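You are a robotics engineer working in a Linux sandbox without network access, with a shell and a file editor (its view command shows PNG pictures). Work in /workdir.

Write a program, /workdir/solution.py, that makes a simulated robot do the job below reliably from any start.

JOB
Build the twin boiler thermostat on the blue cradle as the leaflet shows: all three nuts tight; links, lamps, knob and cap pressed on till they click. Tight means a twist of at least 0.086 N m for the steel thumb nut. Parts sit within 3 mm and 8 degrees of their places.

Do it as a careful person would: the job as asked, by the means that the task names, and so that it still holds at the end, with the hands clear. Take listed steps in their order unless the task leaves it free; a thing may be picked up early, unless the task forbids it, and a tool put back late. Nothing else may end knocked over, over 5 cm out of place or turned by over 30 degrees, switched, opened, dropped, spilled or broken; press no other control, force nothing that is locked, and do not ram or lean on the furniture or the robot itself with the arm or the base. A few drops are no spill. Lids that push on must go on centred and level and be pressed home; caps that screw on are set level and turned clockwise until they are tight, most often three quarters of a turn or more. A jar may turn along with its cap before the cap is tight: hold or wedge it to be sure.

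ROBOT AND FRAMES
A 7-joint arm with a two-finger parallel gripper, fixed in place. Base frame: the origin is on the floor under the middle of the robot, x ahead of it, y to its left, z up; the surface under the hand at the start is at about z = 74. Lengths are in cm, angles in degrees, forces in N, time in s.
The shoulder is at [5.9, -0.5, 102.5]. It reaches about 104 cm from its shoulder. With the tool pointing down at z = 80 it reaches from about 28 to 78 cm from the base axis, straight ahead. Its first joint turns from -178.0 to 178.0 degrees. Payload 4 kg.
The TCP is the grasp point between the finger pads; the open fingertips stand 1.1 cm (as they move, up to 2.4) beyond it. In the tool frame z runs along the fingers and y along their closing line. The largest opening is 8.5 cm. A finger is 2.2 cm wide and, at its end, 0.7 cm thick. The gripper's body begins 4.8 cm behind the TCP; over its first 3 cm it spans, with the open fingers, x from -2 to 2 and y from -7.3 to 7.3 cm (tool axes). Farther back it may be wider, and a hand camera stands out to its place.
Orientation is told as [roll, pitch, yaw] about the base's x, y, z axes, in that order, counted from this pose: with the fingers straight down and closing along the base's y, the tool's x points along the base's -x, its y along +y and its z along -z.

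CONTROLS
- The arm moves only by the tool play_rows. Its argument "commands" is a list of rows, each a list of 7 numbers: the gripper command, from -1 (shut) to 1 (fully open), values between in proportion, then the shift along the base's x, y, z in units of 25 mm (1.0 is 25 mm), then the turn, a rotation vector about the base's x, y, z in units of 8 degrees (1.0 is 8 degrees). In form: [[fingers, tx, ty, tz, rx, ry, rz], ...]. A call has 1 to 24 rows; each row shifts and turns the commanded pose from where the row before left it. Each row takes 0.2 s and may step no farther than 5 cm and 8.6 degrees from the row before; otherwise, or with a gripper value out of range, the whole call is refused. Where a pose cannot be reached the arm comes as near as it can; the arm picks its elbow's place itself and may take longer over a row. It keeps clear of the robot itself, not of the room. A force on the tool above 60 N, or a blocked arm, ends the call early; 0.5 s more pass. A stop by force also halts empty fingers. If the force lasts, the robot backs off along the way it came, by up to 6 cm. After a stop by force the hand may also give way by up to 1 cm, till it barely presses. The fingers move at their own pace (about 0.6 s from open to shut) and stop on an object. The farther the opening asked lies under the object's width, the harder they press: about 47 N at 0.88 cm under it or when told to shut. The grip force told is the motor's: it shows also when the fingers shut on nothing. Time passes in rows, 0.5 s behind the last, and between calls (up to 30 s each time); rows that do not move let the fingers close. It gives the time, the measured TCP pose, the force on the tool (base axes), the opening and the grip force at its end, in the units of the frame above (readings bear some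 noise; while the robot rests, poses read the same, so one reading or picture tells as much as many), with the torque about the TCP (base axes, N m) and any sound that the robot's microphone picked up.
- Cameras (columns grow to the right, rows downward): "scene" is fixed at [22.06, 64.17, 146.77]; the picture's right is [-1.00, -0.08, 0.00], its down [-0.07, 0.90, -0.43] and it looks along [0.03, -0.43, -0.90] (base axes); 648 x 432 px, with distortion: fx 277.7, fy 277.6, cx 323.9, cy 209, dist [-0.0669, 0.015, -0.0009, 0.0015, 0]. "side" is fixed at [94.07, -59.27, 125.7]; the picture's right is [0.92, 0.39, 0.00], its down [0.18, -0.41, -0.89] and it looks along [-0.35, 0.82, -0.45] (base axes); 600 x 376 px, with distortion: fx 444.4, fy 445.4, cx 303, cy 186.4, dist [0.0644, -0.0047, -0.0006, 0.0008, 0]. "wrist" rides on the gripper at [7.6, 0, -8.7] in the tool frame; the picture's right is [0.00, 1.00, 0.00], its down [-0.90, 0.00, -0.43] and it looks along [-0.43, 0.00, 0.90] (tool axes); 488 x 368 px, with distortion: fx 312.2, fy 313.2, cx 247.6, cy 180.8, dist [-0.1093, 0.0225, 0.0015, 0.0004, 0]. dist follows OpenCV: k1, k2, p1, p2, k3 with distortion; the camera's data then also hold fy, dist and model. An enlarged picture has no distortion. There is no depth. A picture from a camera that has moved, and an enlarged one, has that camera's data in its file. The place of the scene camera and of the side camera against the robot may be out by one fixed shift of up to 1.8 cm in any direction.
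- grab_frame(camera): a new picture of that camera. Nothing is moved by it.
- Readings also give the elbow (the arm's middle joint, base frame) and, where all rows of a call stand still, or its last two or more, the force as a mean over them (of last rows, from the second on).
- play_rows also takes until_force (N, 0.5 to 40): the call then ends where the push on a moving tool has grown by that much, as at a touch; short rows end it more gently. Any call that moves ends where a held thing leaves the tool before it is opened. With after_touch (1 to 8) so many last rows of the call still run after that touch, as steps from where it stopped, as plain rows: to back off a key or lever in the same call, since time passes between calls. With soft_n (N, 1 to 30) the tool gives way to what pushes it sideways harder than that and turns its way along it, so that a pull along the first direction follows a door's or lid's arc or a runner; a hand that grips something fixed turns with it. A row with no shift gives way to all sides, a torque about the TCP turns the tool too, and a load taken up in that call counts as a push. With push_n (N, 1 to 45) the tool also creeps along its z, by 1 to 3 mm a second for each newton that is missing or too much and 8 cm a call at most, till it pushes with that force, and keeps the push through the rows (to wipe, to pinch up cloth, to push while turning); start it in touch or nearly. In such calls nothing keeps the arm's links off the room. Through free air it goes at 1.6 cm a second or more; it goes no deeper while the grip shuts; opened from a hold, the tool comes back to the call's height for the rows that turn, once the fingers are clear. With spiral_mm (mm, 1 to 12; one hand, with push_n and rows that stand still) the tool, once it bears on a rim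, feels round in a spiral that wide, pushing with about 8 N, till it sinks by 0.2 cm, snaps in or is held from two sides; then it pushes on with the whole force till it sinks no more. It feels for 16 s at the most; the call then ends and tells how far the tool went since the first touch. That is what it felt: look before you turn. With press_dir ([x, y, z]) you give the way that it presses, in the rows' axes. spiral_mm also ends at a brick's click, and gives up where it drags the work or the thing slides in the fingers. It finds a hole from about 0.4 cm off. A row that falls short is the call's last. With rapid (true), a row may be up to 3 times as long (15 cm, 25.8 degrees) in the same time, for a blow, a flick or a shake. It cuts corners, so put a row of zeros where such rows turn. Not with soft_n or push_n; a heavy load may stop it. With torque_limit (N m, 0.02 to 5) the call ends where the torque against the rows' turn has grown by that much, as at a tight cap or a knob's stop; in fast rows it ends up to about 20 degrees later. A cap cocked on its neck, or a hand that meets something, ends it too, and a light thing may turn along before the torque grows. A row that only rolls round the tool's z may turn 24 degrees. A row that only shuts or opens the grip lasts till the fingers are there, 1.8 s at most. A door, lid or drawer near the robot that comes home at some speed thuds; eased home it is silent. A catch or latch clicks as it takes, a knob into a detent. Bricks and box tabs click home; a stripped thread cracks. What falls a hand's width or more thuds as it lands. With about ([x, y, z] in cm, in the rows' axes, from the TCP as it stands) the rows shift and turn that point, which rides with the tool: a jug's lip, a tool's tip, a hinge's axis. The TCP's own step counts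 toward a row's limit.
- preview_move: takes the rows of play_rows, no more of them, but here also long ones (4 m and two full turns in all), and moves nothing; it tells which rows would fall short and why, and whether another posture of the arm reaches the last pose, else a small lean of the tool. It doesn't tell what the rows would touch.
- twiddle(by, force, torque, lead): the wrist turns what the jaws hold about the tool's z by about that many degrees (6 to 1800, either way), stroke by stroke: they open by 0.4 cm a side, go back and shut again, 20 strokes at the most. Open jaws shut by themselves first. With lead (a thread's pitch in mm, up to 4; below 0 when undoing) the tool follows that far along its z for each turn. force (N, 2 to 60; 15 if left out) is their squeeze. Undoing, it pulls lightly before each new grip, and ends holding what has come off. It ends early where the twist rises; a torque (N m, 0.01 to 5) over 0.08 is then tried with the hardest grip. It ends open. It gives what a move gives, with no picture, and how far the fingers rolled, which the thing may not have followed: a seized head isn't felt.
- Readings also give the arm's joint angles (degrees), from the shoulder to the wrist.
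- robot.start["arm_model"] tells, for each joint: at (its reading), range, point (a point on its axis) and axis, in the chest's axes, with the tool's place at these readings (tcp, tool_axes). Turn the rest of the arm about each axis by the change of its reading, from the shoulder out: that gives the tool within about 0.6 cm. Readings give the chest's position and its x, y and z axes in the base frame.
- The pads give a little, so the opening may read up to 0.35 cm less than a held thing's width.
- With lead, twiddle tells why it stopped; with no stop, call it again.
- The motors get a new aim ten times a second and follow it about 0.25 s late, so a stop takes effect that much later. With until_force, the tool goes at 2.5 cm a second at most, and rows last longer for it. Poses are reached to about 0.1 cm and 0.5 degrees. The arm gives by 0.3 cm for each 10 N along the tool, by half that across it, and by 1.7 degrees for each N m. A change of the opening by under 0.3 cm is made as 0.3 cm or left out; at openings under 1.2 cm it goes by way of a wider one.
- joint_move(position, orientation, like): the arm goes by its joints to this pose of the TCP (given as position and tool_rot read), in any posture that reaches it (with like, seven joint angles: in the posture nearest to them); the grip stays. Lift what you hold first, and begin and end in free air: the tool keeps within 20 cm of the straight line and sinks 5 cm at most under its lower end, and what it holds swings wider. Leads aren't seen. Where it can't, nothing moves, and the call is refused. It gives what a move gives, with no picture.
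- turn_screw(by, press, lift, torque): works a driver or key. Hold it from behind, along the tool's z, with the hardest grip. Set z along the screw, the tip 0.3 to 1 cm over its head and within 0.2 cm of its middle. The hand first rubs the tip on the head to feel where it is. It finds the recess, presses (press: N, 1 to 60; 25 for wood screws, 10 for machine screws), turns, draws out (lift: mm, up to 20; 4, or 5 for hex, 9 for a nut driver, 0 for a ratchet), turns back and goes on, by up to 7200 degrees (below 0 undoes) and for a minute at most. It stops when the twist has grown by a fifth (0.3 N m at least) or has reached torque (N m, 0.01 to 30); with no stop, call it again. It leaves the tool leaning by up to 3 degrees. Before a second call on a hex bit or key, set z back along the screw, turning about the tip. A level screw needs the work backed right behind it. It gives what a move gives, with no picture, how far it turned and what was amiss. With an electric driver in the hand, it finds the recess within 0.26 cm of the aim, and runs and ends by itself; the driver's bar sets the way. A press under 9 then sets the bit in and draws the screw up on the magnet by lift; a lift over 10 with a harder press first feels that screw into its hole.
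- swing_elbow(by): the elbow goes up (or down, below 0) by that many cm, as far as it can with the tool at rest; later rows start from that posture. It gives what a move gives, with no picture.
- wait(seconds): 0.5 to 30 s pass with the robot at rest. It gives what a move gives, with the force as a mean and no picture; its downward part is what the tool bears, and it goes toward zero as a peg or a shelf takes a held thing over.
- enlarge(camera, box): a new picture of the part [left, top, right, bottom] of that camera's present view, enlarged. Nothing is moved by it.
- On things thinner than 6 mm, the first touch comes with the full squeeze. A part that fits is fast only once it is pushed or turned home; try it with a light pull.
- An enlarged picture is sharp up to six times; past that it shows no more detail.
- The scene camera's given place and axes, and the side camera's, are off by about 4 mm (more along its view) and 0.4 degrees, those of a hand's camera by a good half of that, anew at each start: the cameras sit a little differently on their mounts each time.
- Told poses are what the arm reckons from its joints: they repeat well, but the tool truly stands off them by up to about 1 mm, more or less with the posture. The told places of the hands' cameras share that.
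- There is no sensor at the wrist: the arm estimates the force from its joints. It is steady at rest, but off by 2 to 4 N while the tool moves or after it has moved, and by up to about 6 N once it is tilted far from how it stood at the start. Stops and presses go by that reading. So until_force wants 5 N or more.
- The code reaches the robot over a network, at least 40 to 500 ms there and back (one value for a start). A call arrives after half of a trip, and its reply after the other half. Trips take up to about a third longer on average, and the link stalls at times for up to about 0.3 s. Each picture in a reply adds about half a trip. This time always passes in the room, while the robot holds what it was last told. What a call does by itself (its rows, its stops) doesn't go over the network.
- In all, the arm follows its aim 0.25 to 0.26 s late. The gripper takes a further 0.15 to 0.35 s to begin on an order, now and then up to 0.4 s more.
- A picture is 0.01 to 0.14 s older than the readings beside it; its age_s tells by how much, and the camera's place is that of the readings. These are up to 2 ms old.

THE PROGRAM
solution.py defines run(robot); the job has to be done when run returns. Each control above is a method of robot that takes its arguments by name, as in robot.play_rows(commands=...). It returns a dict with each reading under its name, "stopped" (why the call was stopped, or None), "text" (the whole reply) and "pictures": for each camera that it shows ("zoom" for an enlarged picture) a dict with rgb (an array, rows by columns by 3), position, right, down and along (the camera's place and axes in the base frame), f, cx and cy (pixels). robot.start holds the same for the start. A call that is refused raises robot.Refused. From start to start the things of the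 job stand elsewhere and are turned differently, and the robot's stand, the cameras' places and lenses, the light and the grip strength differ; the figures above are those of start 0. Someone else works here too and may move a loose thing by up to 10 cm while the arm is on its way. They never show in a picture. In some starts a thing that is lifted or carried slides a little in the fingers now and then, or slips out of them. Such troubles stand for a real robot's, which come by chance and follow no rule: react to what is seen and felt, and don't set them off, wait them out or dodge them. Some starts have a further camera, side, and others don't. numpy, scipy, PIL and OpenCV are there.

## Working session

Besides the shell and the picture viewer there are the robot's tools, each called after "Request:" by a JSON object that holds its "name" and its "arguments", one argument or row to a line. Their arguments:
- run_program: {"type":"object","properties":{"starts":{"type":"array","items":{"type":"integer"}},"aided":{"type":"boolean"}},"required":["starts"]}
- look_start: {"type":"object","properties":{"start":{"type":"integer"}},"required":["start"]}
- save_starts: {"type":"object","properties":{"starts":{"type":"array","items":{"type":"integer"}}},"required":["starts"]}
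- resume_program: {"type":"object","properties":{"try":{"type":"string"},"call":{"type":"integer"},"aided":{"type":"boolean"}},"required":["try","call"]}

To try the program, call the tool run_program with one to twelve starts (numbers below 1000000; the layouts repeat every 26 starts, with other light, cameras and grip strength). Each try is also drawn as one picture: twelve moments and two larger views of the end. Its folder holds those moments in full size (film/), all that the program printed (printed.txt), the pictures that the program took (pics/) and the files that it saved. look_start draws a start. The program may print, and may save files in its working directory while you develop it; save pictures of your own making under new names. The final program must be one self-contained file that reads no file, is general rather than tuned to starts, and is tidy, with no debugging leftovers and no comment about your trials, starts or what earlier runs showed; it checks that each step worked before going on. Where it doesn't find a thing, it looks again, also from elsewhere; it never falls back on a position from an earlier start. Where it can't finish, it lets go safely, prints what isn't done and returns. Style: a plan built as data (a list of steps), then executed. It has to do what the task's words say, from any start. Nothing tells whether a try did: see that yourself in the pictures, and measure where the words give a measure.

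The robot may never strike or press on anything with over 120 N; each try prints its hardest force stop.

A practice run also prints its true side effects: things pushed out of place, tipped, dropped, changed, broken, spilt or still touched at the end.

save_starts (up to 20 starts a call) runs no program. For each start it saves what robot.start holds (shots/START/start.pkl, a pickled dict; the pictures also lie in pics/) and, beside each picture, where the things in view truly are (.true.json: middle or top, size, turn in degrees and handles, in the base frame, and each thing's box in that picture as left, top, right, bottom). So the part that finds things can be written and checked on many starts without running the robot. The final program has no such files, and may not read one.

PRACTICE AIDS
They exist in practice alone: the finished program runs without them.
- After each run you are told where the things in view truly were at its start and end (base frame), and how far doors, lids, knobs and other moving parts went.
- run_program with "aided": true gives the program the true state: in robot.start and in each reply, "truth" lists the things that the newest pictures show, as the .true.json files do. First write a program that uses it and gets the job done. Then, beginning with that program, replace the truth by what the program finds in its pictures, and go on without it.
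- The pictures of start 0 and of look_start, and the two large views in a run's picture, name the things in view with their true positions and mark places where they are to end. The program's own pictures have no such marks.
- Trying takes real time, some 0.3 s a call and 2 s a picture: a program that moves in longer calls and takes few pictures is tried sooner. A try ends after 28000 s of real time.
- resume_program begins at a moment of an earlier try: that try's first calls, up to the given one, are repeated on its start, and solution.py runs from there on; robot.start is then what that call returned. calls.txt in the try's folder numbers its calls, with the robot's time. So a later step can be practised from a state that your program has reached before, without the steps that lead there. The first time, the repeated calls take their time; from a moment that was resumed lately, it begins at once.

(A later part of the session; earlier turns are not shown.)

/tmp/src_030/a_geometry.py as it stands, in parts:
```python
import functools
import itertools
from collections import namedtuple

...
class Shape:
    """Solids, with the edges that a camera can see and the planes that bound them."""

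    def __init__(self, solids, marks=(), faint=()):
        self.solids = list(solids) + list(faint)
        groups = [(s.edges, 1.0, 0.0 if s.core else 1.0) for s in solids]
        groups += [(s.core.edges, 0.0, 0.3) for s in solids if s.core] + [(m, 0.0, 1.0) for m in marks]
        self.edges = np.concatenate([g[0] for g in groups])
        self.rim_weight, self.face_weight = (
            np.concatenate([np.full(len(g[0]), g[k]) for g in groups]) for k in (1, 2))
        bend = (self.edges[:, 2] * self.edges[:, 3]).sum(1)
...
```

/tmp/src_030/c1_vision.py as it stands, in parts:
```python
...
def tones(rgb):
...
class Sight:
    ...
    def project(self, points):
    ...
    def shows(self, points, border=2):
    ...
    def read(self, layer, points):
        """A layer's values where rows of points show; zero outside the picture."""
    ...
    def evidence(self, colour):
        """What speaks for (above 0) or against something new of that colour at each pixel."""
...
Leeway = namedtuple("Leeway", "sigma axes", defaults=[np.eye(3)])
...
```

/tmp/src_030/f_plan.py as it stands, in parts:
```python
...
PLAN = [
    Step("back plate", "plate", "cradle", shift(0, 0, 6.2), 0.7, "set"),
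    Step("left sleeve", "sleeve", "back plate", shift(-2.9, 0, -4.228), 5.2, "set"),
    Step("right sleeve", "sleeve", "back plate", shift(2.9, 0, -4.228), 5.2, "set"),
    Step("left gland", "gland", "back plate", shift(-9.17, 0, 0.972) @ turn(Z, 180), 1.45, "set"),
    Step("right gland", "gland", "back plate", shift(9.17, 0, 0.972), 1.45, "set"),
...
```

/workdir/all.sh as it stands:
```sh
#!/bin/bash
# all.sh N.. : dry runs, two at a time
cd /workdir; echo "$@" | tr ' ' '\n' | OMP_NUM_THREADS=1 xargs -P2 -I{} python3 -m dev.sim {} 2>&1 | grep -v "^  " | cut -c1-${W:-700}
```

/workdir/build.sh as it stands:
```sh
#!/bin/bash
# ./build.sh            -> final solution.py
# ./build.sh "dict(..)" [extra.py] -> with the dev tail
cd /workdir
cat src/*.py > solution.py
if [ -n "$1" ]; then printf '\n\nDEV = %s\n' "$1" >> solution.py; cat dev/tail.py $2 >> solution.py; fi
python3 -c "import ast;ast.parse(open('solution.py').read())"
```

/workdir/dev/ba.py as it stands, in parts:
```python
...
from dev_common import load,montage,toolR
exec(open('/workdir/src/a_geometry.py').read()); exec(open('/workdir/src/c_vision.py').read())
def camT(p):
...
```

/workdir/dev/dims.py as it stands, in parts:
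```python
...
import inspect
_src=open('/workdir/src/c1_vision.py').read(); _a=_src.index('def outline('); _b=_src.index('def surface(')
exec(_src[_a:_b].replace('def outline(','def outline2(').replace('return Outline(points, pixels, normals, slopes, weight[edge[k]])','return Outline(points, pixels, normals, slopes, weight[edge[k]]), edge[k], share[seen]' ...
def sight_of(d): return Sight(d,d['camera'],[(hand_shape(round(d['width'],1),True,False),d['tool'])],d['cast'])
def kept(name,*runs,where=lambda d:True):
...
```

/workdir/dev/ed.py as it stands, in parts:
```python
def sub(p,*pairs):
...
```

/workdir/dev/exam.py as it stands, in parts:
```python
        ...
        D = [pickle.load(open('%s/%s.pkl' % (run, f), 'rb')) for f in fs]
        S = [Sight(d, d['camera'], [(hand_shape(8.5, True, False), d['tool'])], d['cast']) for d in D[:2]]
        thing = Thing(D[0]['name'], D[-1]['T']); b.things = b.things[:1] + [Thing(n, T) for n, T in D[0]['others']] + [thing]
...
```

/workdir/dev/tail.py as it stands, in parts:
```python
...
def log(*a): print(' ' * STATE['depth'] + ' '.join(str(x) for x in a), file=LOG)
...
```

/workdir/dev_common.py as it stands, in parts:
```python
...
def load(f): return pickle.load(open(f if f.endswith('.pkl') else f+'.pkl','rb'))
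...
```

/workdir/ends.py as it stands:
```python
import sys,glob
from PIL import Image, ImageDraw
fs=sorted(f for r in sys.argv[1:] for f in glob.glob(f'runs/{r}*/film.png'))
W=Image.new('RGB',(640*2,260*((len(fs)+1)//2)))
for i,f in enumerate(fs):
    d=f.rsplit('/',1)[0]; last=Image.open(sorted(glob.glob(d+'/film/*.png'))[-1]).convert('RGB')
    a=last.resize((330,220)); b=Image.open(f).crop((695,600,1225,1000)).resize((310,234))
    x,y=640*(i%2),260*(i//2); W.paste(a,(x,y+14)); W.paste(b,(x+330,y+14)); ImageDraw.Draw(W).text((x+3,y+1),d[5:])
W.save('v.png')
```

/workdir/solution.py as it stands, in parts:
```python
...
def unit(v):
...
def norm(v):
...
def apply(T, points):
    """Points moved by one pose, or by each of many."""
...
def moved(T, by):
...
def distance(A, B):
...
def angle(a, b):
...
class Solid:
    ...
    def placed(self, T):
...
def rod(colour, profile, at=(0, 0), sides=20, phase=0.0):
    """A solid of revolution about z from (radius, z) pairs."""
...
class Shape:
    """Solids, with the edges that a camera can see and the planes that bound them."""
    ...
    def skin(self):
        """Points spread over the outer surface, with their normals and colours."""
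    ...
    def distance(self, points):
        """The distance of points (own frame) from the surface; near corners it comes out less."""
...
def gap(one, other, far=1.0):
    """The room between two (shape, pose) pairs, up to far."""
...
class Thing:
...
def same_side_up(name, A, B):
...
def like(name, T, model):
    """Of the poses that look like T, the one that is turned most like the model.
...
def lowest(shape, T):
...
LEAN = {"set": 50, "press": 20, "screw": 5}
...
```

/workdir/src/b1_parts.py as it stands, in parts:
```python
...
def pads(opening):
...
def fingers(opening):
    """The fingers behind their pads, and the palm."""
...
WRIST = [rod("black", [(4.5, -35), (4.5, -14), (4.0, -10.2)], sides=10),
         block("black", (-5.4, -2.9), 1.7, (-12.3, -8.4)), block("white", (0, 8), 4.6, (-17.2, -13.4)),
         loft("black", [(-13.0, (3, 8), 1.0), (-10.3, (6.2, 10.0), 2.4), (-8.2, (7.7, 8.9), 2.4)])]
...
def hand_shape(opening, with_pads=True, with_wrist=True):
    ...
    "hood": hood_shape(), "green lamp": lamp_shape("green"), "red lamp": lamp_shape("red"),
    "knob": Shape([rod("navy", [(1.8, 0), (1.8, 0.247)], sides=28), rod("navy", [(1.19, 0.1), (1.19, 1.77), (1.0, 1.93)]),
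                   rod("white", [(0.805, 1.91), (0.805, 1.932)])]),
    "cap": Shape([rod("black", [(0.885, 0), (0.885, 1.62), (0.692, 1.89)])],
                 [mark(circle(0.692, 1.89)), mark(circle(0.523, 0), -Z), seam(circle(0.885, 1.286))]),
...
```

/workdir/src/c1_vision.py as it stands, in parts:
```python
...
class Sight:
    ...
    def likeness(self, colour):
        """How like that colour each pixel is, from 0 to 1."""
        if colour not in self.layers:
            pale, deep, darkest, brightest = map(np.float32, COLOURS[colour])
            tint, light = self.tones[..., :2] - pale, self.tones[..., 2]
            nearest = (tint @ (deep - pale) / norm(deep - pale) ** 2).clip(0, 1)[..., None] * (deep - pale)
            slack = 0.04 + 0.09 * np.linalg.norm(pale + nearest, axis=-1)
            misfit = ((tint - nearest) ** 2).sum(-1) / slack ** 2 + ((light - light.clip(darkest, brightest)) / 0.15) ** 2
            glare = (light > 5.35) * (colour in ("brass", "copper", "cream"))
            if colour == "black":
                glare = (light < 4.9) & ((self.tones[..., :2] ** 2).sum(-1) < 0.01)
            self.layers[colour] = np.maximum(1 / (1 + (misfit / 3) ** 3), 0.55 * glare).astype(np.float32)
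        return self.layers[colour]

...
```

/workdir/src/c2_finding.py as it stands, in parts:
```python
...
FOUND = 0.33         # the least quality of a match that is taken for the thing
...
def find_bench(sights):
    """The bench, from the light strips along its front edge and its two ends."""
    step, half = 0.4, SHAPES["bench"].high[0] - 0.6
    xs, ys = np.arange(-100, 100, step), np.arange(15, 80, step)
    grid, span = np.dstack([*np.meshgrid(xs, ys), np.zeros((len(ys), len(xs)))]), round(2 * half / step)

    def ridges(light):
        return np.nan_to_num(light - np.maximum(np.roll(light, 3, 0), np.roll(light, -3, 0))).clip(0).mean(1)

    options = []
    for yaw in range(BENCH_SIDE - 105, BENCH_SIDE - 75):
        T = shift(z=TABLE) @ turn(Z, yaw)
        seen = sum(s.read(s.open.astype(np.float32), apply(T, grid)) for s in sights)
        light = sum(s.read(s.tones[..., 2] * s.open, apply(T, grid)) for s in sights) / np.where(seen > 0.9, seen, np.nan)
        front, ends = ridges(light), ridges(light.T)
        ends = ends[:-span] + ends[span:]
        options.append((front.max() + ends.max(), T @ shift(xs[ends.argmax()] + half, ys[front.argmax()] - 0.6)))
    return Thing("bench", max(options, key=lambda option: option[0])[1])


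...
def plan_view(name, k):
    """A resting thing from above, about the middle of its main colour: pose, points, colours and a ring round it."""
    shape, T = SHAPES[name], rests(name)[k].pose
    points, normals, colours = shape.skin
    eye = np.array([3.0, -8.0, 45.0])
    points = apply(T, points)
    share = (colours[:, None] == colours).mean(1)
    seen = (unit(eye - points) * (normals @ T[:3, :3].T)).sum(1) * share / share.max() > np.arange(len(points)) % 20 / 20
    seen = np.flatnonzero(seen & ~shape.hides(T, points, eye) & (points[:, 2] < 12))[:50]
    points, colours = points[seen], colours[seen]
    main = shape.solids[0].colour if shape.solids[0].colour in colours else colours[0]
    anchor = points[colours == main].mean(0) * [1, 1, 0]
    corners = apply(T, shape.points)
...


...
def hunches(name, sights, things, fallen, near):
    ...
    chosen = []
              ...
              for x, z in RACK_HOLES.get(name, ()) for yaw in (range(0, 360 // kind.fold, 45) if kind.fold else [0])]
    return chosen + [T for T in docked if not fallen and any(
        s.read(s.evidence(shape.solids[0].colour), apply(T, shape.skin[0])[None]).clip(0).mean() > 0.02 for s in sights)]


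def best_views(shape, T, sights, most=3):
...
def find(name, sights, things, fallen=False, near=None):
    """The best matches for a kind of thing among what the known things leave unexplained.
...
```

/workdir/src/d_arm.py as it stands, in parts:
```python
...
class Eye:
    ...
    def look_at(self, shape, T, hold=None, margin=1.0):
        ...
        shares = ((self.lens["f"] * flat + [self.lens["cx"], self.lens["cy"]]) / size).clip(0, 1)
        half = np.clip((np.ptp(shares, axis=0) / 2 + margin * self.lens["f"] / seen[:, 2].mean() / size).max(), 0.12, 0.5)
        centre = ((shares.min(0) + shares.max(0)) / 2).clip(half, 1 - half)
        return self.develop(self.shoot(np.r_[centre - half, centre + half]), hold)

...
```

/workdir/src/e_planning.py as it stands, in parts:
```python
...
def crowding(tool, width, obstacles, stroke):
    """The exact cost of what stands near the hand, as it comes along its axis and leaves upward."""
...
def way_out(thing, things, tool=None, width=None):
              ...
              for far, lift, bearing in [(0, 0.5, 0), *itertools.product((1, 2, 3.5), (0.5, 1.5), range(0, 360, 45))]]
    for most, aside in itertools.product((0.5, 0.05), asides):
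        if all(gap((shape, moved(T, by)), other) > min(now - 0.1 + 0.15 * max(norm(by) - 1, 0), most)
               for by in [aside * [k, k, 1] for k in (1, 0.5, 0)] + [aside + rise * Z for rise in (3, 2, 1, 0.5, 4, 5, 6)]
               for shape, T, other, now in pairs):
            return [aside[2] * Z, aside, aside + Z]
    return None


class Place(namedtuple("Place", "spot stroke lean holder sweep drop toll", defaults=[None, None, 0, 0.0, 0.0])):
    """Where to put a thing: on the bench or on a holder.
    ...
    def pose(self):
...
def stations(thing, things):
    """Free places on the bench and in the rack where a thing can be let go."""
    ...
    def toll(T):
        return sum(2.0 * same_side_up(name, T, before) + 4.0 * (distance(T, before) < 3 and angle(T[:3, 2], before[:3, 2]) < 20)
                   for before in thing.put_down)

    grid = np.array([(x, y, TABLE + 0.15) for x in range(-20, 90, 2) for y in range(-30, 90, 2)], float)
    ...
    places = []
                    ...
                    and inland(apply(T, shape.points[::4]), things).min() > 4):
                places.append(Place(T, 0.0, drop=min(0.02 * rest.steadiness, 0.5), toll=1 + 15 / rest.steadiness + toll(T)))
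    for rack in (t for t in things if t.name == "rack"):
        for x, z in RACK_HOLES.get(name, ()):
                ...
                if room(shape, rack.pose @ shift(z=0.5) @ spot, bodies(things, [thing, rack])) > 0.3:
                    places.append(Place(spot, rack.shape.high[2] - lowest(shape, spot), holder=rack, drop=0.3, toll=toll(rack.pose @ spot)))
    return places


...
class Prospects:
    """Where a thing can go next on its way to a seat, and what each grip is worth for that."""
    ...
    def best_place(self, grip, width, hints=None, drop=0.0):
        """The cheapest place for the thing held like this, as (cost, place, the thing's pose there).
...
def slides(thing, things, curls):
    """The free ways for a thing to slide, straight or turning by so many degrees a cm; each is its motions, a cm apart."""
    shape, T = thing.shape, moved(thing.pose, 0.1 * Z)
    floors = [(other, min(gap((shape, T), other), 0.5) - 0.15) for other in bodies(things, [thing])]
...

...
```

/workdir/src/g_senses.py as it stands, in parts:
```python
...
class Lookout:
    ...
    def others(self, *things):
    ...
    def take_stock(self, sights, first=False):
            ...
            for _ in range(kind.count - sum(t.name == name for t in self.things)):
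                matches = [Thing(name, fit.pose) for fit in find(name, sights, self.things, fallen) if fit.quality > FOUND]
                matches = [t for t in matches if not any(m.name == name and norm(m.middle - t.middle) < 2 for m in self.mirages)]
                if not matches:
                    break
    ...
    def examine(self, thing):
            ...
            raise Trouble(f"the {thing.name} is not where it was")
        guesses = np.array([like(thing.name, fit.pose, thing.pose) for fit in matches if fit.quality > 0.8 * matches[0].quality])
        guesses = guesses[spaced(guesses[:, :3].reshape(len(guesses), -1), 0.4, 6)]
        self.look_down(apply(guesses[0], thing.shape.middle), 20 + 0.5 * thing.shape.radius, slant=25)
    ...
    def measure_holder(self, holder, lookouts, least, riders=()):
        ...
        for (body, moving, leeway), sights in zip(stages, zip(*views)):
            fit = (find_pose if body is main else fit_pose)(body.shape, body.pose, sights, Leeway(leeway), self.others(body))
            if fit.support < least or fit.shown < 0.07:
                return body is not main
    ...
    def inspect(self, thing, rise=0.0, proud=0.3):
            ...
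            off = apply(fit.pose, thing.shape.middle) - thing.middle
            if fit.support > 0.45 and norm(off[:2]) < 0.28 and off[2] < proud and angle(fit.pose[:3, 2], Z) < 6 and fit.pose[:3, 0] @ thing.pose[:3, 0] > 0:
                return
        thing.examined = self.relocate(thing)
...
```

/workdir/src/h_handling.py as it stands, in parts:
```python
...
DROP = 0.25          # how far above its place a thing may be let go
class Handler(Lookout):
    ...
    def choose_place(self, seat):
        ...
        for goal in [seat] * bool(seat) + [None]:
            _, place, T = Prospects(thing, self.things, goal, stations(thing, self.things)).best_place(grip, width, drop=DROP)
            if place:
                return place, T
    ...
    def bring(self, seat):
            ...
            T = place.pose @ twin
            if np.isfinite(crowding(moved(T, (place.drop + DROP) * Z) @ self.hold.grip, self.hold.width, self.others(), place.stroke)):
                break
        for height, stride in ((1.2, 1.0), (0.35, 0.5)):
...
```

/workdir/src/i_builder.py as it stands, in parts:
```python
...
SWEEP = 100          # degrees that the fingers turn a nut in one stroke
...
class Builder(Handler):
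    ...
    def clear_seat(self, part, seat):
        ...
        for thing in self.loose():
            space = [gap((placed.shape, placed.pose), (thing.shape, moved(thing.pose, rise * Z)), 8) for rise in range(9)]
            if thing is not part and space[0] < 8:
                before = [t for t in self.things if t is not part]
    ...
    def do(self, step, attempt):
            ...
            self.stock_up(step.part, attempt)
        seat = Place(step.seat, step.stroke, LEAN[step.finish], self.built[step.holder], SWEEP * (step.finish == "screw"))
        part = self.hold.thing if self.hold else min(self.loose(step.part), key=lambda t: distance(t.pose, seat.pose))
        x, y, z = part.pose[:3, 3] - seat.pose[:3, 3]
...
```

```bash
cd /workdir && cp -r src /tmp/src_before && python3 - <<'E'
exec(open('/workdir/dev/ed.py').read())
sub('src/b1_parts.py','''    "knob": Shape([rod("navy", [(1.8, 0), (1.8, 0.247)], sides=28), rod("navy", [(1.19, 0.1), (1.19, 1.77), (1.0, 1.93)]),
''','''    "knob": Shape([rod("navy", [(1.8, 0), (1.8, 0.247)], sides=28),
                   rod("navy", [(1.19, 0.1), (1.19, 1.77), (1.0, 1.93)]),
''')
sub('src/c1_vision.py','''            misfit = ((tint - nearest) ** 2).sum(-1) / slack ** 2 + ((light - light.clip(darkest, brightest)) / 0.15) ** 2
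''','''            misfit = ((tint - nearest) ** 2).sum(-1) / slack ** 2
            misfit += ((light - light.clip(darkest, brightest)) / 0.15) ** 2
''')
sub('src/c2_finding.py','''        light = sum(s.read(s.tones[..., 2] * s.open, apply(T, grid)) for s in sights) / np.where(seen > 0.9, seen, np.nan)
''','''        light = sum(s.read(s.tones[..., 2] * s.open, apply(T, grid)) for s in sights)
        light = light / np.where(seen > 0.9, seen, np.nan)
''','''    seen = (unit(eye - points) * (normals @ T[:3, :3].T)).sum(1) * share / share.max() > np.arange(len(points)) % 20 / 20
''','''    facing = (unit(eye - points) * (normals @ T[:3, :3].T)).sum(1)
    seen = facing * share / share.max() > np.arange(len(points)) % 20 / 20
''','''    return chosen + [T for T in docked if not fallen and any(
        s.read(s.evidence(shape.solids[0].colour), apply(T, shape.skin[0])[None]).clip(0).mean() > 0.02 for s in sights)]
''','''    return chosen + [T for T in docked if not fallen and any(
        s.read(s.evidence(shape.solids[0].colour), apply(T, shape.skin[0])[None]).clip(0).mean() > 0.02
        for s in sights)]
''')
sub('src/d_arm.py','''        half = np.clip((np.ptp(shares, axis=0) / 2 + margin * self.lens["f"] / seen[:, 2].mean() / size).max(), 0.12, 0.5)
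''','''        border = margin * self.lens["f"] / seen[:, 2].mean() / size
        half = np.clip((np.ptp(shares, axis=0) / 2 + border).max(), 0.12, 0.5)
''')
sub('src/e_planning.py','''               for by in [aside * [k, k, 1] for k in (1, 0.5, 0)] + [aside + rise * Z for rise in (3, 2, 1, 0.5, 4, 5, 6)]
               for shape, T, other, now in pairs):
''','''               for by in way for shape, T, other, now in pairs):
''','''    for most, aside in itertools.product((0.5, 0.05), asides):
''','''    for most, aside in itertools.product((0.5, 0.05), asides):
        way = [aside * [k, k, 1] for k in (1, 0.5, 0)] + [aside + rise * Z for rise in (3, 2, 1, 0.5, 4, 5, 6)]
''','''        return sum(2.0 * same_side_up(name, T, before) + 4.0 * (distance(T, before) < 3 and angle(T[:3, 2], before[:3, 2]) < 20)
                   for before in thing.put_down)
''','''        """What it costs to put the thing down as it was put down before."""
        return sum(2.0 * same_side_up(name, T, old) + 4.0 * (distance(T, old) < 3 and angle(T[:3, 2], old[:3, 2]) < 20)
                   for old in thing.put_down)
''','''                places.append(Place(T, 0.0, drop=min(0.02 * rest.steadiness, 0.5), toll=1 + 15 / rest.steadiness + toll(T)))
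''','''                drop = min(0.02 * rest.steadiness, 0.5)
                places.append(Place(T, 0.0, drop=drop, toll=1 + 15 / rest.steadiness + toll(T)))
''','''                    places.append(Place(spot, rack.shape.high[2] - lowest(shape, spot), holder=rack, drop=0.3, toll=toll(rack.pose @ spot)))
''','''                    stroke = rack.shape.high[2] - lowest(shape, spot)
                    places.append(Place(spot, stroke, holder=rack, drop=0.3, toll=toll(rack.pose @ spot)))
''','''    """The free ways for a thing to slide, straight or turning by so many degrees a cm; each is its motions, a cm apart."""
''','''    """The free ways for a thing to slide, straight or turning by so many degrees a cm, as motions a cm apart."""
''')
sub('src/g_senses.py','''                matches = [Thing(name, fit.pose) for fit in find(name, sights, self.things, fallen) if fit.quality > FOUND]
                matches = [t for t in matches if not any(m.name == name and norm(m.middle - t.middle) < 2 for m in self.mirages)]
''','''                fits, mirages = find(name, sights, self.things, fallen), [m for m in self.mirages if m.name == name]
                matches = [Thing(name, fit.pose) for fit in fits if fit.quality > FOUND]
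                matches = [t for t in matches if not any(norm(m.middle - t.middle) < 2 for m in mirages)]
''','''        guesses = np.array([like(thing.name, fit.pose, thing.pose) for fit in matches if fit.quality > 0.8 * matches[0].quality])
''','''        matches = [fit for fit in matches if fit.quality > 0.8 * matches[0].quality]
        guesses = np.array([like(thing.name, fit.pose, thing.pose) for fit in matches])
''','''            fit = (find_pose if body is main else fit_pose)(body.shape, body.pose, sights, Leeway(leeway), self.others(body))
''','''            measure = find_pose if body is main else fit_pose
            fit = measure(body.shape, body.pose, sights, Leeway(leeway), self.others(body))
''','''            if fit.support > 0.45 and norm(off[:2]) < 0.28 and off[2] < proud and angle(fit.pose[:3, 2], Z) < 6 and fit.pose[:3, 0] @ thing.pose[:3, 0] > 0:
''','''            square = angle(fit.pose[:3, 2], Z) < 6 and fit.pose[:3, 0] @ thing.pose[:3, 0] > 0
            if fit.support > 0.45 and norm(off[:2]) < 0.28 and off[2] < proud and square:
''')
sub('src/h_handling.py','''            _, place, T = Prospects(thing, self.things, goal, stations(thing, self.things)).best_place(grip, width, drop=DROP)
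''','''            prospects = Prospects(thing, self.things, goal, stations(thing, self.things))
            _, place, T = prospects.best_place(grip, width, drop=DROP)
''','''            if np.isfinite(crowding(moved(T, (place.drop + DROP) * Z) @ self.hold.grip, self.hold.width, self.others(), place.stroke)):
''','''            release = moved(T, (place.drop + DROP) * Z) @ self.hold.grip
            if np.isfinite(crowding(release, self.hold.width, self.others(), place.stroke)):
''')
sub('src/i_builder.py','''            space = [gap((placed.shape, placed.pose), (thing.shape, moved(thing.pose, rise * Z)), 8) for rise in range(9)]
''','''            space = [gap((part.shape, seat.pose), (thing.shape, moved(thing.pose, rise * Z)), 8) for rise in range(9)]
''','''        seat = Place(step.seat, step.stroke, LEAN[step.finish], self.built[step.holder], SWEEP * (step.finish == "screw"))
''','''        sweep = SWEEP * (step.finish == "screw")
        seat = Place(step.seat, step.stroke, LEAN[step.finish], self.built[step.holder], sweep)
''')
E
awk 'length>120 {print FILENAME":"FNR": "length}' src/*.py; ./build.sh && python3 - <<'E'
import ast,re,collections
src=open('/workdir/solution.py').read(); t=ast.parse(src)
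names=collections.Counter(re.findall(r'[A-Za-z_]\w*',src))
for n in ast.walk(t):
    if isinstance(n,(ast.FunctionDef,ast.ClassDef)) and names[n.name]<2: print('unused',n.name)
    if isinstance(n,ast.Name) and isinstance(n.ctx,ast.Store) and names[n.id]<2 and n.id!='_': print('unused var',n.id)
    if isinstance(n,ast.FunctionDef):
        used=collections.Counter(x.id for x in ast.walk(n) if isinstance(x,ast.Name) and isinstance(x.ctx,ast.Load))
        for a in n.args.args:
            if a.arg not in used and a.arg!='self': print('arg',n.name,a.arg)
        for x in ast.walk(n):
            if isinstance(x,ast.Name) and isinstance(x.ctx,ast.Store) and x.id not in used and x.id!='_': print('local',n.name,x.id)
E
grep -n "with_pads\|hand_shape(.*False\|faint" solution.py | cut -c1-140; sed -n 1,13p src/b1_parts.py; sed -n 49,120p src/b1_parts.py;  sed -n 143,163p src/b1_parts.py
```

```text
174:    def __init__(self, solids, marks=(), faint=()):
175:        self.solids = list(solids) + list(faint)
302:def hand_shape(opening, with_pads=True, with_wrist=True):
303:    return Shape(fingers(opening) + pads(opening) * with_pads + WRIST * with_wrist)
1255:        cover = [(hand_shape(round(width, 1), with_wrist=False), tool)]
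# ---------------------------------------------------------------------------------------------
# The things on the bench and the hand. x runs along the cradle, z up from a thing's seat.
# ---------------------------------------------------------------------------------------------
TABLE = 74.0
BOTH = (-1, 1)
CORNERS = list(itertools.product(BOTH, BOTH))


def loft(colour, sections):
    """A solid through rectangles, given with rising z as (z, x range, y range)."""
    return Solid(colour, [block(colour, xs, ys, (z, z + 1)).rings[0] for z, xs, ys in sections])


def cradle_shape():
    solids = [block("blue", 12.02, 4.04, (0, 0.8), 0.12)]
    for s in BOTH:
        solids += [block("blue", (8.0 * s, 9.25 * s), 3.0, (0.7, 5.48)),
                   block("white", (6.68 * s, 10.87 * s), 3.55, (5.43, 6.2))]
    for s, t in CORNERS:
        solids += [block("black", (10.3 * s, 10.86 * s), (1.57 * t, 3.56 * t), (6.18, 6.88)),
                   block("black", (8.94 * s, 10.4 * s), (2.98 * t, 3.56 * t), (6.18, 6.88))]
    return Shape(solids)


def rack_shape():
    walls = [block("wood", (x - 0.5, x + 0.5), 2.55, (0.3, 5.4)) for x in (-13.9, -5.7, 13.9)]
    holes = [(-12, 0.51), (-8, 0.51), (-3.6, 0.62), (0.8, 0.62), (5.8, 0.34), (11.6, 0.34)]
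    return Shape([block("wood", 14.42, 2.6, (5.3, 6.18)), block("wood", 14.4, 3.5, (0, 0.4))],
                 [mark(circle(r, 6.18, (x, 0))) for x, r in holes], walls)


def tray_shape():
    return Shape([block("red", 14.43, 9.93, (0, 0.4))]
                 + [block("red", 14.43, (9.08 * s, 9.93 * s), (0.3, 1.35)) for s in BOTH]
                 + [block("red", (13.6 * s, 14.43 * s), 9.93, (0.3, 1.35)) for s in BOTH])


def leaflet_shape():
    return Shape([block("white", 20.9, (0, 0.3), (0, 30.0)).placed(turn(X, -30)),
                  block("white", 20.9, (0.2, 19.0), (0, 0.2))])


def stud(x, radius, shoulder, top):
    return [rod("steel", [(radius, 0.9), (radius, shoulder)], (x, 0), 16),
            rod("steel", [(0.247, shoulder - 0.1), (0.247, top - 0.148), (0.153, top)], (x, 0), 16)]


def plate_shape():
    low = [block("dark", (x * s - 0.12, x * s + 0.12), 1.5, (0.9, 2.2)) for x in (1.03, 4.77) for s in BOTH]
    for s, t in CORNERS:
        low += [block("dark", (6.54 * s, 8.54 * s), (1.35 * t, 2.11 * t), (0.9, 1.48)),
                block("dark", (8.835 * s, 9.635 * s), (1.24 * t, 1.86 * t), (0.9, 2.4))]
    return Shape([block("dark", 10.17, 2.888, (0, 0.972))] + stud(0, 0.357, 4.4, 6.105)
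                 + stud(-5.71, 0.4, 6.2, 7.4) + stud(5.71, 0.4, 6.2, 7.4),
                 [mark(circle(0.683, 0.972, (2.9 * s, 0))) for s in BOTH], low)


def sleeve_shape():
    return Shape([rod("brass", [(0.5, 0), (0.59, 0.12), (0.59, 5.3)]),
                  rod("brass", [(0.993, 5.2), (0.993, 6.04), (0.948, 6.08)], sides=6)],
                 [mark(circle(0.507, 6.08, sides=6))])


def gland_shape():
    round_parts = [rod("black", [(0.534, -0.666), (0.688, -0.52), (0.688, 0)]),
                   rod("black", [(1.163, 0), (1.163, 0.952)], sides=6, phase=30),
                   rod("black", [(0.895, 0.5), (0.895, 1.642), (0.743, 1.932), (0.38, 2.052)])]
    level = shift(z=1) @ turn(Y, 90)
    return Shape([block("black", 0.145, 1.493, (0, 2.0), 0.05)] + [s.placed(level) for s in round_parts],
                 [mark(apply(level, circle(0.38, 2.052, sides=14)), X)])


def terminal_shape():
    pins = [rod("brass", [(0.2, 1.0), (0.2, 2.49), (0.11, 2.6)], (0, 0.7 * s), 14) for s in BOTH]
    ports = [mark(apply(shift(0.708 * s, y, 0.99) @ turn(Y, 90), circle(0.25, 0, sides=14)), s * X)
             for s in BOTH for y in (-1.1, 0, 1.1)]
    return Shape([block("white", 0.708, 1.806, (0, 1.8), 0.1)] + pins,
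                 ports + [mark(circle(0.186, 1.8, (0, 1.5 * s), 14)) for s in BOTH])


def thermostat_shape(colour, stem):
    return Shape([block(colour, 1.7, 2.1, (0, 2.2), 0.11), block("steel", 1.5, 2.15, (2.2, 2.6), 0.04),
                  rod("copper", [(0.18, -4.95), (0.295, -4.8), (0.295, 0.1)], sides=16)] + stem)


SHAPES = {
    "bench": Shape([block("bench", 60, (0, 70), (-3, 0))]),
    "cradle": cradle_shape(), "rack": rack_shape(), "tray": tray_shape(), "leaflet": leaflet_shape(),
    "plate": plate_shape(), "sleeve": sleeve_shape(), "gland": gland_shape(), "terminal": terminal_shape(),
    "link": link_shape(),
    "control": thermostat_shape("pink", [rod("brass", [(0.5, 2), (0.5, 3.42), (0.44, 3.48)]),
                                         rod("brass", [(0.3, 2), (0.3, 5.93), (0.2, 6.05)], sides=16)]),
    "limiter": thermostat_shape("cream", [rod("steel", [(0.5, 2), (0.5, 5.4), (0.44, 5.46)]),
                                          rod("red", [(0.224, 5), (0.224, 5.93)], sides=14)]),
    "bar": Shape([block("brown", 4.4, 1.0, (0, 0.79))],
                 [mark(circle(r, z, (x, 0)), s * Z) for x, r in ((-2.9, 0.574), (0, 0.293), (2.9, 0.574))
                  for z, s in ((0, -1), (0.79, 1))]),
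    "nut": Shape([rod("steel", [(0.71, 0), (0.765, 0.06), (0.765, 0.98)])],
                 [mark(circle(0.28, 0.98, sides=14)), mark(circle(0.28, 0, sides=14), -Z)]),
    "hood": hood_shape(), "green lamp": lamp_shape("green"), "red lamp": lamp_shape("red"),
    "knob": Shape([rod("navy", [(1.8, 0), (1.8, 0.247)], sides=28),
                   rod("navy", [(1.19, 0.1), (1.19, 1.77), (1.0, 1.93)]),
                   rod("white", [(0.805, 1.91), (0.805, 1.932)])]),
    "cap": Shape([rod("black", [(0.885, 0), (0.885, 1.62), (0.692, 1.89)])],
                 [mark(circle(0.692, 1.89)), mark(circle(0.523, 0), -Z), seam(circle(0.885, 1.286))]),
}
```

```bash
cd /workdir && python3 - <<'E'
exec(open('/workdir/dev/ed.py').read())
sub('src/b1_parts.py','''def hand_shape(opening, with_pads=True, with_wrist=True):
    return Shape(fingers(opening) + pads(opening) * with_pads + WRIST * with_wrist)''','''def hand_shape(opening, with_wrist=True):
    return Shape(fingers(opening) + pads(opening) + WRIST * with_wrist)''')
sub('src/a_geometry.py','''import functools
import itertools
''','''"""Builds the twin boiler thermostat on its cradle, in the order of the leaflet (see PLAN).

The hand's camera finds every thing by fitting its shape to pictures. Each part is taken, if need
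be by way of the bench or the rack, measured in the fingers, lined up over its seat and lowered by
feel. A step counts as done once its part is seen in place, has clicked, or has been turned tight.
"""
import functools
import itertools
''')
sub('src/a_geometry.py','''    """Solids, with the edges that a camera can see and the planes that bound them."""
''','''    """Solids, with the planes that bound them and the edges that a camera can see; faint solids show none."""
''')
E
sed -i 's/hand_shape(8.5, True, False)/hand_shape(8.5, False)/; s/,1),True,False)/,1),False)/' dev/*.py; grep -n "True, *False)" dev/*.py | cut -c1-120 | head; ./build.sh "dict(keep=1)" && ./all.sh 13 8 && python3 -m dev.stock_t 037_start39/stock390 nut | tail -1
```

```text
dev/lib.py:26:    return [Sight(p,camera_pose(p)@E,[(hand_shape(8.5,True,False),p['tool'])],cast) for p in D]
== 8 64s left gland: MOVE control(w3.4 t5) take(w3.0 t15) | safety limiter: take(w1.0 t29) take(w4.2 t15) | hood: DRAG hood [76. 39. 77.] [-3.  0.  0.] r9 t20 12s take(w5.8 t30)
== 13 72s safety limiter: take(w3.4 t29) take(w4.2 t0)
nut True 1s | 0.55 [48.1 26.9 87.5] [ 1. -0.  0.] | 0.53 [48.1 26.9 87.1] [ 1. -0.  0.] | 0.44 [47.5 27.3 87.6] [ 1.  0. -0.] | 0.42 [47.8 26.9 87.4] [-0.2  0.2  1. ]
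```

```bash
cd /workdir && sed -i 's/hand_shape(8.5,True,False)/hand_shape(8.5,False)/' dev/lib.py
python3 ends.py 037
```

```text
(no output)
```

Request:
{"name": "run_program", "arguments": {
  "starts": [43,44,45,46]
}}

```text
start 43: the program ran to its end; ended at 1589 s after 691 calls; force stops 0; side effects: none; picture: runs/039_start43/film.png
truly, at the start (base frame, cm): back plate middle [35.3, 35.8, 77.7], turned 144.0 degrees; brass immersion sleeve middle [19.4, 38.6, 77.0], turned 142.0 degrees; brass immersion sleeve middle [7.1, 62.9, 77.0], turned -165.0 degrees; control thermostat middle [45.5, 35.9, 76.9], turned 103.0 degrees; safety limiter middle [33.6, 51.3, 75.7], turned 63.0 degrees; clamp bar middle [36.0, 70.7, 74.4], turned -16.0 degrees; terminal block middle [59.2, 22.4, 75.7], turned -54.0 degrees; cable gland middle [65.5, 13.7, 75.4], turned -54.0 degrees; terminal block middle [62.1, 18.3, 75.7], turned -54.0 degrees; cable gland middle [68.7, 9.2, 75.4], turned -54.0 degrees; housing hood middle [81.3, 28.3, 76.8], turned -90.0 degrees; link plug middle [54.0, 18.6, 75.1], turned -54.0 degrees; link plug middle [56.9, 14.5, 75.1], turned -54.0 degrees; steel thumb nut middle [51.0, 14.6, 74.9], turned -54.0 degrees; steel thumb nut middle [54.2, 10.1, 74.9], turned -54.0 degrees; steel thumb nut middle [57.4, 5.7, 74.9], turned -54.0 degrees
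truly, at the end (base frame, cm): back plate middle [45.2, 38.2, 83.9], turned 135.0 degrees; brass immersion sleeve middle [43.2, 40.3, 79.0], turned -165.0 degrees; brass immersion sleeve middle [47.3, 36.2, 79.0], turned -102.0 degrees; control thermostat middle [43.2, 40.3, 82.6], turned -45.0 degrees; safety limiter middle [47.3, 36.2, 82.5], turned -45.0 degrees; clamp bar middle [45.2, 38.3, 85.1], turned -45.0 degrees; terminal block middle [39.9, 43.5, 82.5], turned -45.0 degrees; cable gland middle [38.2, 45.2, 82.2], turned 135.0 degrees; terminal block middle [50.5, 32.9, 82.5], turned -45.0 degrees; cable gland middle [52.2, 31.2, 82.2], turned -45.0 degrees; housing hood middle [45.2, 38.3, 84.0], turned -45.0 degrees; link plug middle [39.9, 43.6, 83.7], turned -45.0 degrees; link plug middle [50.5, 32.9, 83.8], turned -45.0 degrees; steel thumb nut middle [45.2, 38.2, 86.0], turned 70.0 degrees; steel thumb nut middle [41.2, 42.2, 87.3], turned 51.0 degrees; steel thumb nut middle [49.2, 34.1, 87.3], turned -118.0 degrees
safety limiter: the limiter slipped out of the fingers
safety limiter: the limiter does not go into its place
real 2454 s, calls 691

start 44: the program ran to its end; ended at 1359 s after 579 calls; force stops 0; side effects: none; picture: runs/039_start44/film.png
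truly, at the start (base frame, cm): back plate middle [18.9, 33.2, 77.7], turned -45.0 degrees; brass immersion sleeve middle [27.1, 60.7, 77.0], turned -67.0 degrees; brass immersion sleeve middle [34.0, 38.3, 77.0], turned -98.0 degrees; control thermostat middle [18.0, 54.9, 75.7], turned -60.0 degrees; safety limiter middle [46.0, 17.3, 76.1], turned -11.0 degrees; clamp bar middle [19.9, 61.8, 74.4], turned -122.0 degrees; terminal block middle [65.2, 10.0, 75.7], turned -49.0 degrees; cable gland middle [72.2, 1.9, 75.4], turned -49.0 degrees; terminal block middle [68.5, 6.2, 75.7], turned -49.0 degrees; cable gland middle [75.8, -2.3, 75.4], turned -49.0 degrees; housing hood middle [64.9, 27.0, 76.8], turned -37.0 degrees; link plug middle [60.3, 5.8, 75.1], turned -49.0 degrees; link plug middle [63.5, 2.0, 75.1], turned -49.0 degrees; steel thumb nut middle [57.7, 1.6, 74.9], turned -49.0 degrees; steel thumb nut middle [61.3, -2.6, 74.9], turned -49.0 degrees; steel thumb nut middle [64.9, -6.8, 74.9], turned -49.0 degrees
truly, at the end (base frame, cm): back plate middle [48.8, 27.6, 83.9], turned -45.0 degrees; brass immersion sleeve middle [50.8, 25.6, 79.0], turned 14.0 degrees; brass immersion sleeve middle [46.8, 29.7, 79.0], turned -45.0 degrees; control thermostat middle [46.8, 29.8, 82.6], turned 135.0 degrees; safety limiter middle [50.9, 25.7, 82.5], turned 135.0 degrees; clamp bar middle [48.8, 27.7, 85.1], turned -45.0 degrees; terminal block middle [43.5, 33.0, 82.5], turned -45.0 degrees; cable gland middle [41.8, 34.7, 82.2], turned 135.0 degrees; terminal block middle [54.1, 22.4, 82.5], turned -45.0 degrees; cable gland middle [55.8, 20.7, 82.2], turned -45.0 degrees; housing hood middle [48.8, 27.7, 84.0], turned -45.0 degrees; link plug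 middle [43.5, 33.0, 83.8], turned -46.0 degrees; link plug middle [54.1, 22.4, 83.8], turned -45.0 degrees; steel thumb nut middle [48.8, 27.6, 86.0], turned -80.0 degrees; steel thumb nut middle [44.8, 31.6, 87.3], turned -54.0 degrees; steel thumb nut middle [52.8, 23.6, 87.3], turned -111.0 degrees
back plate: the plate slipped out of the fingers
right nut: the nut slipped out of the fingers
real 1963 s, calls 579

start 45: the program ran to its end; ended at 1336 s after 542 calls; force stops 0; side effects: none; picture: runs/039_start45/film.png
truly, at the start (base frame, cm): back plate middle [7.3, 65.5, 77.7], turned 62.0 degrees; brass immersion sleeve middle [19.3, 43.6, 77.0], turned 135.0 degrees; brass immersion sleeve middle [23.2, 76.4, 77.0], turned 125.0 degrees; control thermostat middle [37.0, 24.0, 75.7], turned 99.0 degrees; safety limiter middle [36.9, 35.4, 75.7], turned 86.0 degrees; clamp bar middle [27.7, 36.1, 74.4], turned 39.0 degrees; terminal block middle [61.2, 22.8, 75.7], turned -55.0 degrees; cable gland middle [67.3, 14.0, 75.4], turned -55.0 degrees; terminal block middle [64.1, 18.7, 75.7], turned -55.0 degrees; cable gland middle [70.5, 9.5, 75.4], turned -55.0 degrees; housing hood middle [83.2, 37.4, 76.8], turned -147.0 degrees; link plug middle [55.9, 19.1, 75.1], turned -55.0 degrees; link plug middle [58.7, 15.0, 75.1], turned -55.0 degrees; steel thumb nut middle [52.9, 15.2, 74.9], turned -55.0 degrees; steel thumb nut middle [56.0, 10.7, 74.9], turned -55.0 degrees; steel thumb nut middle [59.2, 6.1, 74.9], turned -55.0 degrees
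truly, at the end (base frame, cm): back plate middle [45.2, 38.1, 83.9], turned 135.0 degrees; brass immersion sleeve middle [43.2, 40.2, 79.0], turned -165.0 degrees; brass immersion sleeve middle [47.3, 36.1, 79.0], turned 14.0 degrees; control thermostat middle [43.2, 40.2, 82.6], turned 135.0 degrees; safety limiter middle [47.3, 36.1, 82.5], turned -46.0 degrees; clamp bar middle [45.3, 38.1, 85.1], turned 134.0 degrees; terminal block middle [39.9, 43.5, 82.5], turned -45.0 degrees; cable gland middle [38.2, 45.2, 82.2], turned 135.0 degrees; terminal block middle [50.5, 32.9, 82.5], turned 135.0 degrees; cable gland middle [52.2, 31.2, 82.2], turned -45.0 degrees; housing hood middle [45.3, 38.2, 84.0], turned -45.0 degrees; link plug middle [39.9, 43.5, 83.8], turned -45.0 degrees; link plug middle [50.5, 32.9, 83.8], turned -46.0 degrees; steel thumb nut middle [45.2, 38.1, 86.0], turned 99.0 degrees; steel thumb nut middle [41.2, 42.2, 87.3], turned 48.0 degrees; steel thumb nut middle [49.3, 34.1, 87.3], turned -118.0 degrees
real 1898 s, calls 542

start 46: the program ran to its end; ended at 1349 s after 653 calls; force stops 0; side effects: none; picture: runs/039_start46/film.png
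truly, at the start (base frame, cm): back plate middle [27.6, 52.5, 77.7], turned -22.0 degrees; brass immersion sleeve middle [38.0, 39.2, 77.0], turned 4.0 degrees; brass immersion sleeve middle [40.0, 44.8, 77.0], turned -150.0 degrees; control thermostat middle [51.0, 42.1, 76.5], turned 33.0 degrees; safety limiter middle [36.8, 28.8, 76.1], turned -41.0 degrees; clamp bar middle [41.2, 33.3, 74.4], turned 136.0 degrees; terminal block middle [60.6, 20.9, 75.7], turned -39.0 degrees; cable gland middle [68.9, 14.1, 75.4], turned -39.0 degrees; terminal block middle [64.5, 17.7, 75.7], turned -39.0 degrees; cable gland middle [73.2, 10.6, 75.4], turned -39.0 degrees; housing hood middle [86.1, 24.8, 76.8], turned 11.0 degrees; link plug middle [56.5, 15.9, 75.1], turned -39.0 degrees; link plug middle [60.4, 12.7, 75.1], turned -39.0 degrees; steel thumb nut middle [54.7, 11.3, 74.9], turned -39.0 degrees; steel thumb nut middle [58.9, 7.8, 74.9], turned -39.0 degrees; steel thumb nut middle [63.2, 4.3, 74.9], turned -39.0 degrees
truly, at the end (base frame, cm): back plate middle [52.3, 38.2, 83.9], turned -45.0 degrees; brass immersion sleeve middle [54.3, 36.1, 79.0], turned 75.0 degrees; brass immersion sleeve middle [50.3, 40.3, 79.0], turned -165.0 degrees; control thermostat middle [50.3, 40.3, 82.6], turned 135.0 degrees; safety limiter middle [54.3, 36.2, 82.5], turned 135.0 degrees; clamp bar middle [52.3, 38.2, 85.1], turned 135.0 degrees; terminal block middle [47.0, 43.5, 82.5], turned -45.0 degrees; cable gland middle [45.3, 45.2, 82.2], turned 135.0 degrees; terminal block middle [57.5, 32.9, 82.5], turned -45.0 degrees; cable gland middle [59.3, 31.2, 82.2], turned -45.0 degrees; housing hood middle [52.3, 38.3, 84.0], turned -45.0 degrees; link plug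 middle [47.0, 43.5, 83.8], turned -45.0 degrees; link plug middle [57.5, 32.9, 83.8], turned -45.0 degrees; steel thumb nut middle [52.3, 38.2, 86.0], turned -82.0 degrees; steel thumb nut middle [48.3, 42.2, 87.3], turned -47.0 degrees; steel thumb nut middle [56.3, 34.1, 87.3], turned -54.0 degrees
left link: the link slipped out of the fingers
real 2058 s, calls 653
```

```bash
cd /workdir; python3 ends.py 037_start4 039; grep -l "name" /dev/null; python3 - <<'E'
import glob,pickle,cv2,numpy as np
from scipy.spatial.transform import Rotation
out=[]
for r in ('036_start35','037_start41','039_start44','039_start45'):
    L=open(f'/workdir/runs/{r}/log.txt').read().split('\n')
    for name,k in (('control','STATE 10 '),('limiter','STATE 11 ')):
        i=next(i for i,l in enumerate(L) if l.strip().startswith(k))
        f=next(l.split()[0] for l in L[i::-1] if l.strip().startswith('f') and name in l and 'find' not in l)
        d=pickle.load(open(f'/workdir/runs/{r}/{f}.pkl','rb')); out.append(cv2.resize(d['rgb'][...,::-1],(320,240),interpolation=cv2.INTER_AREA))
cv2.imwrite('/workdir/v2.png',np.vstack([np.hstack(out[0::2]),np.hstack(out[1::2])]))
E
```

```text
(no output)
```

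View /workdir/v.png

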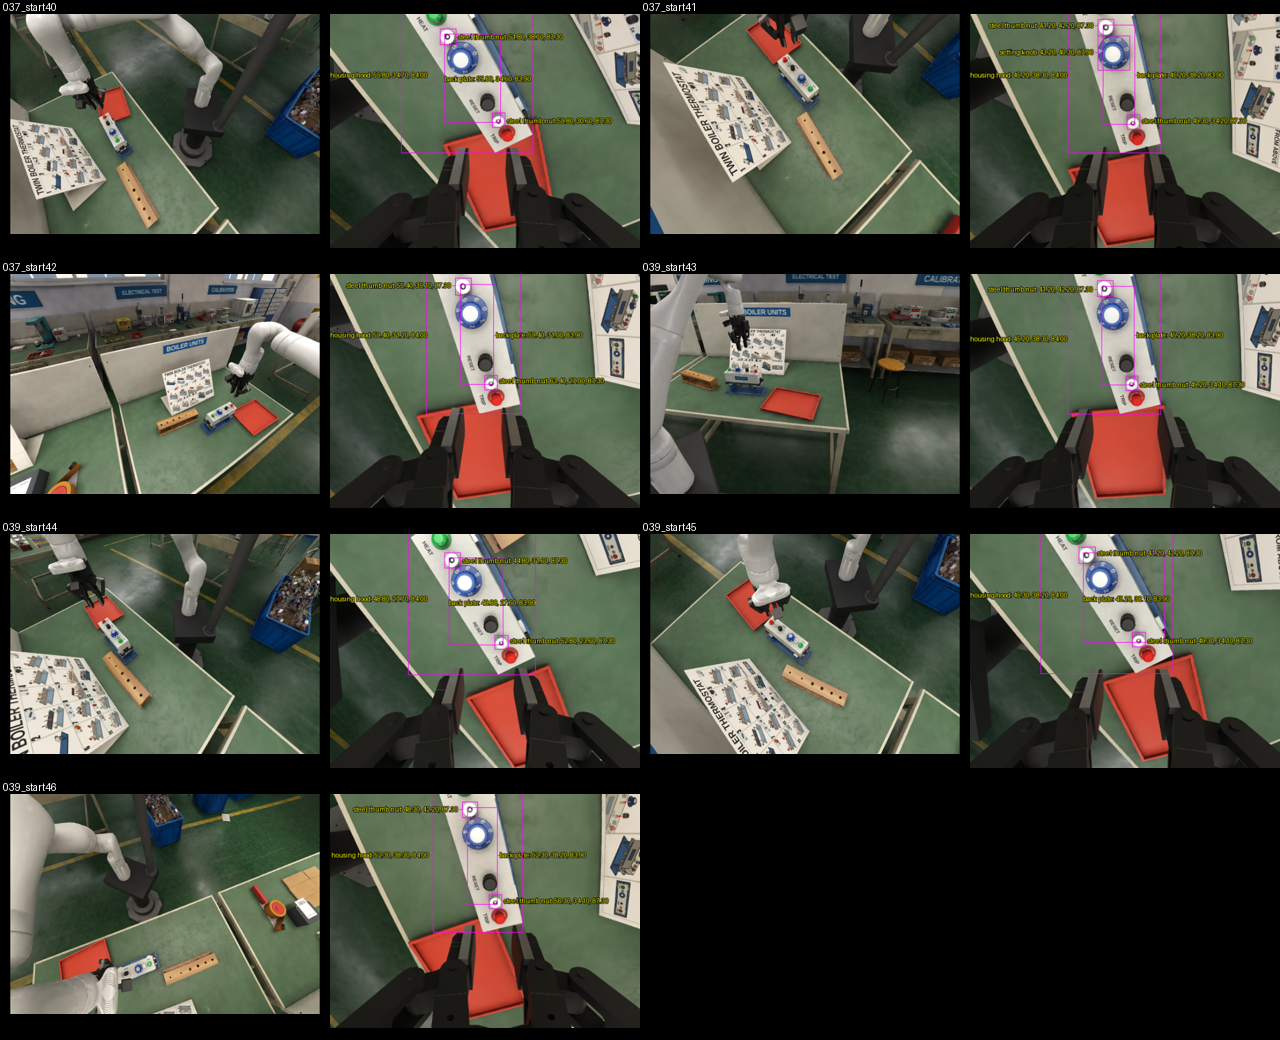

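View /workdir/v2.png

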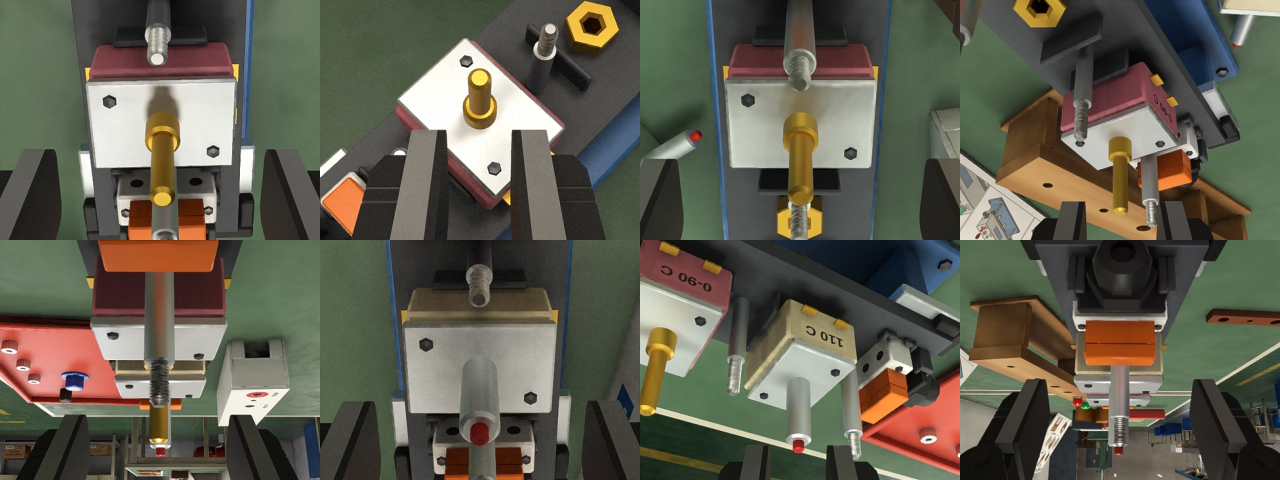

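```bash
cd /workdir && cat > dev/faces.py <<'E'
from dev.dims import *
rows=[]
for name in ('control','limiter'):
    out=[]
    for r in sorted(glob.glob('/workdir/runs/03[679]_*')):
        got={}
        for f in sorted(glob.glob(r+'/f*.pkl')):
            d=pickle.load(open(f,'rb'))
            if d['name']!=name: continue
            T=d['pose']
            if T[2,2]<0.99 or abs(T[2,3]-82.05)>0.3: continue
            s=sight_of(d)
            for sg in (1,-1):
                c=apply(T,np.array([[1.7*sg,2.1*sg,2.2],[-1.7*sg,2.1*sg,2.2],[-1.7*sg,2.1*sg,0],[1.7*sg,2.1*sg,0]]))
                face=unit(s.eye-c.mean(0))@(T[:3,1]*sg)
                side='robot' if (T[:3,1]*sg)@[1,1,0]<0 else 'far'
                if face>0.25 and s.shows(c).all() and face>got.get(side,(0,))[0]:
                    H=cv2.getPerspectiveTransform(np.float32(s.project(c)),np.float32([[0,0],[120,0],[120,80],[0,80]]))
                    got[side]=(face,cv2.warpPerspective(d['rgb'][...,::-1].copy(),H,(120,80)))
        for side,(face,im) in got.items():
            cv2.putText(im,r[-2:]+side,(2,76),0,.4,(0,255,255)); out.append(im)
    rows.append(np.hstack((out+[np.zeros((80,120,3),np.uint8)]*10)[:10]))
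cv2.imwrite('/workdir/v.png',np.vstack(rows))
E
python3 -m dev.faces
```

```text
(no output)
```

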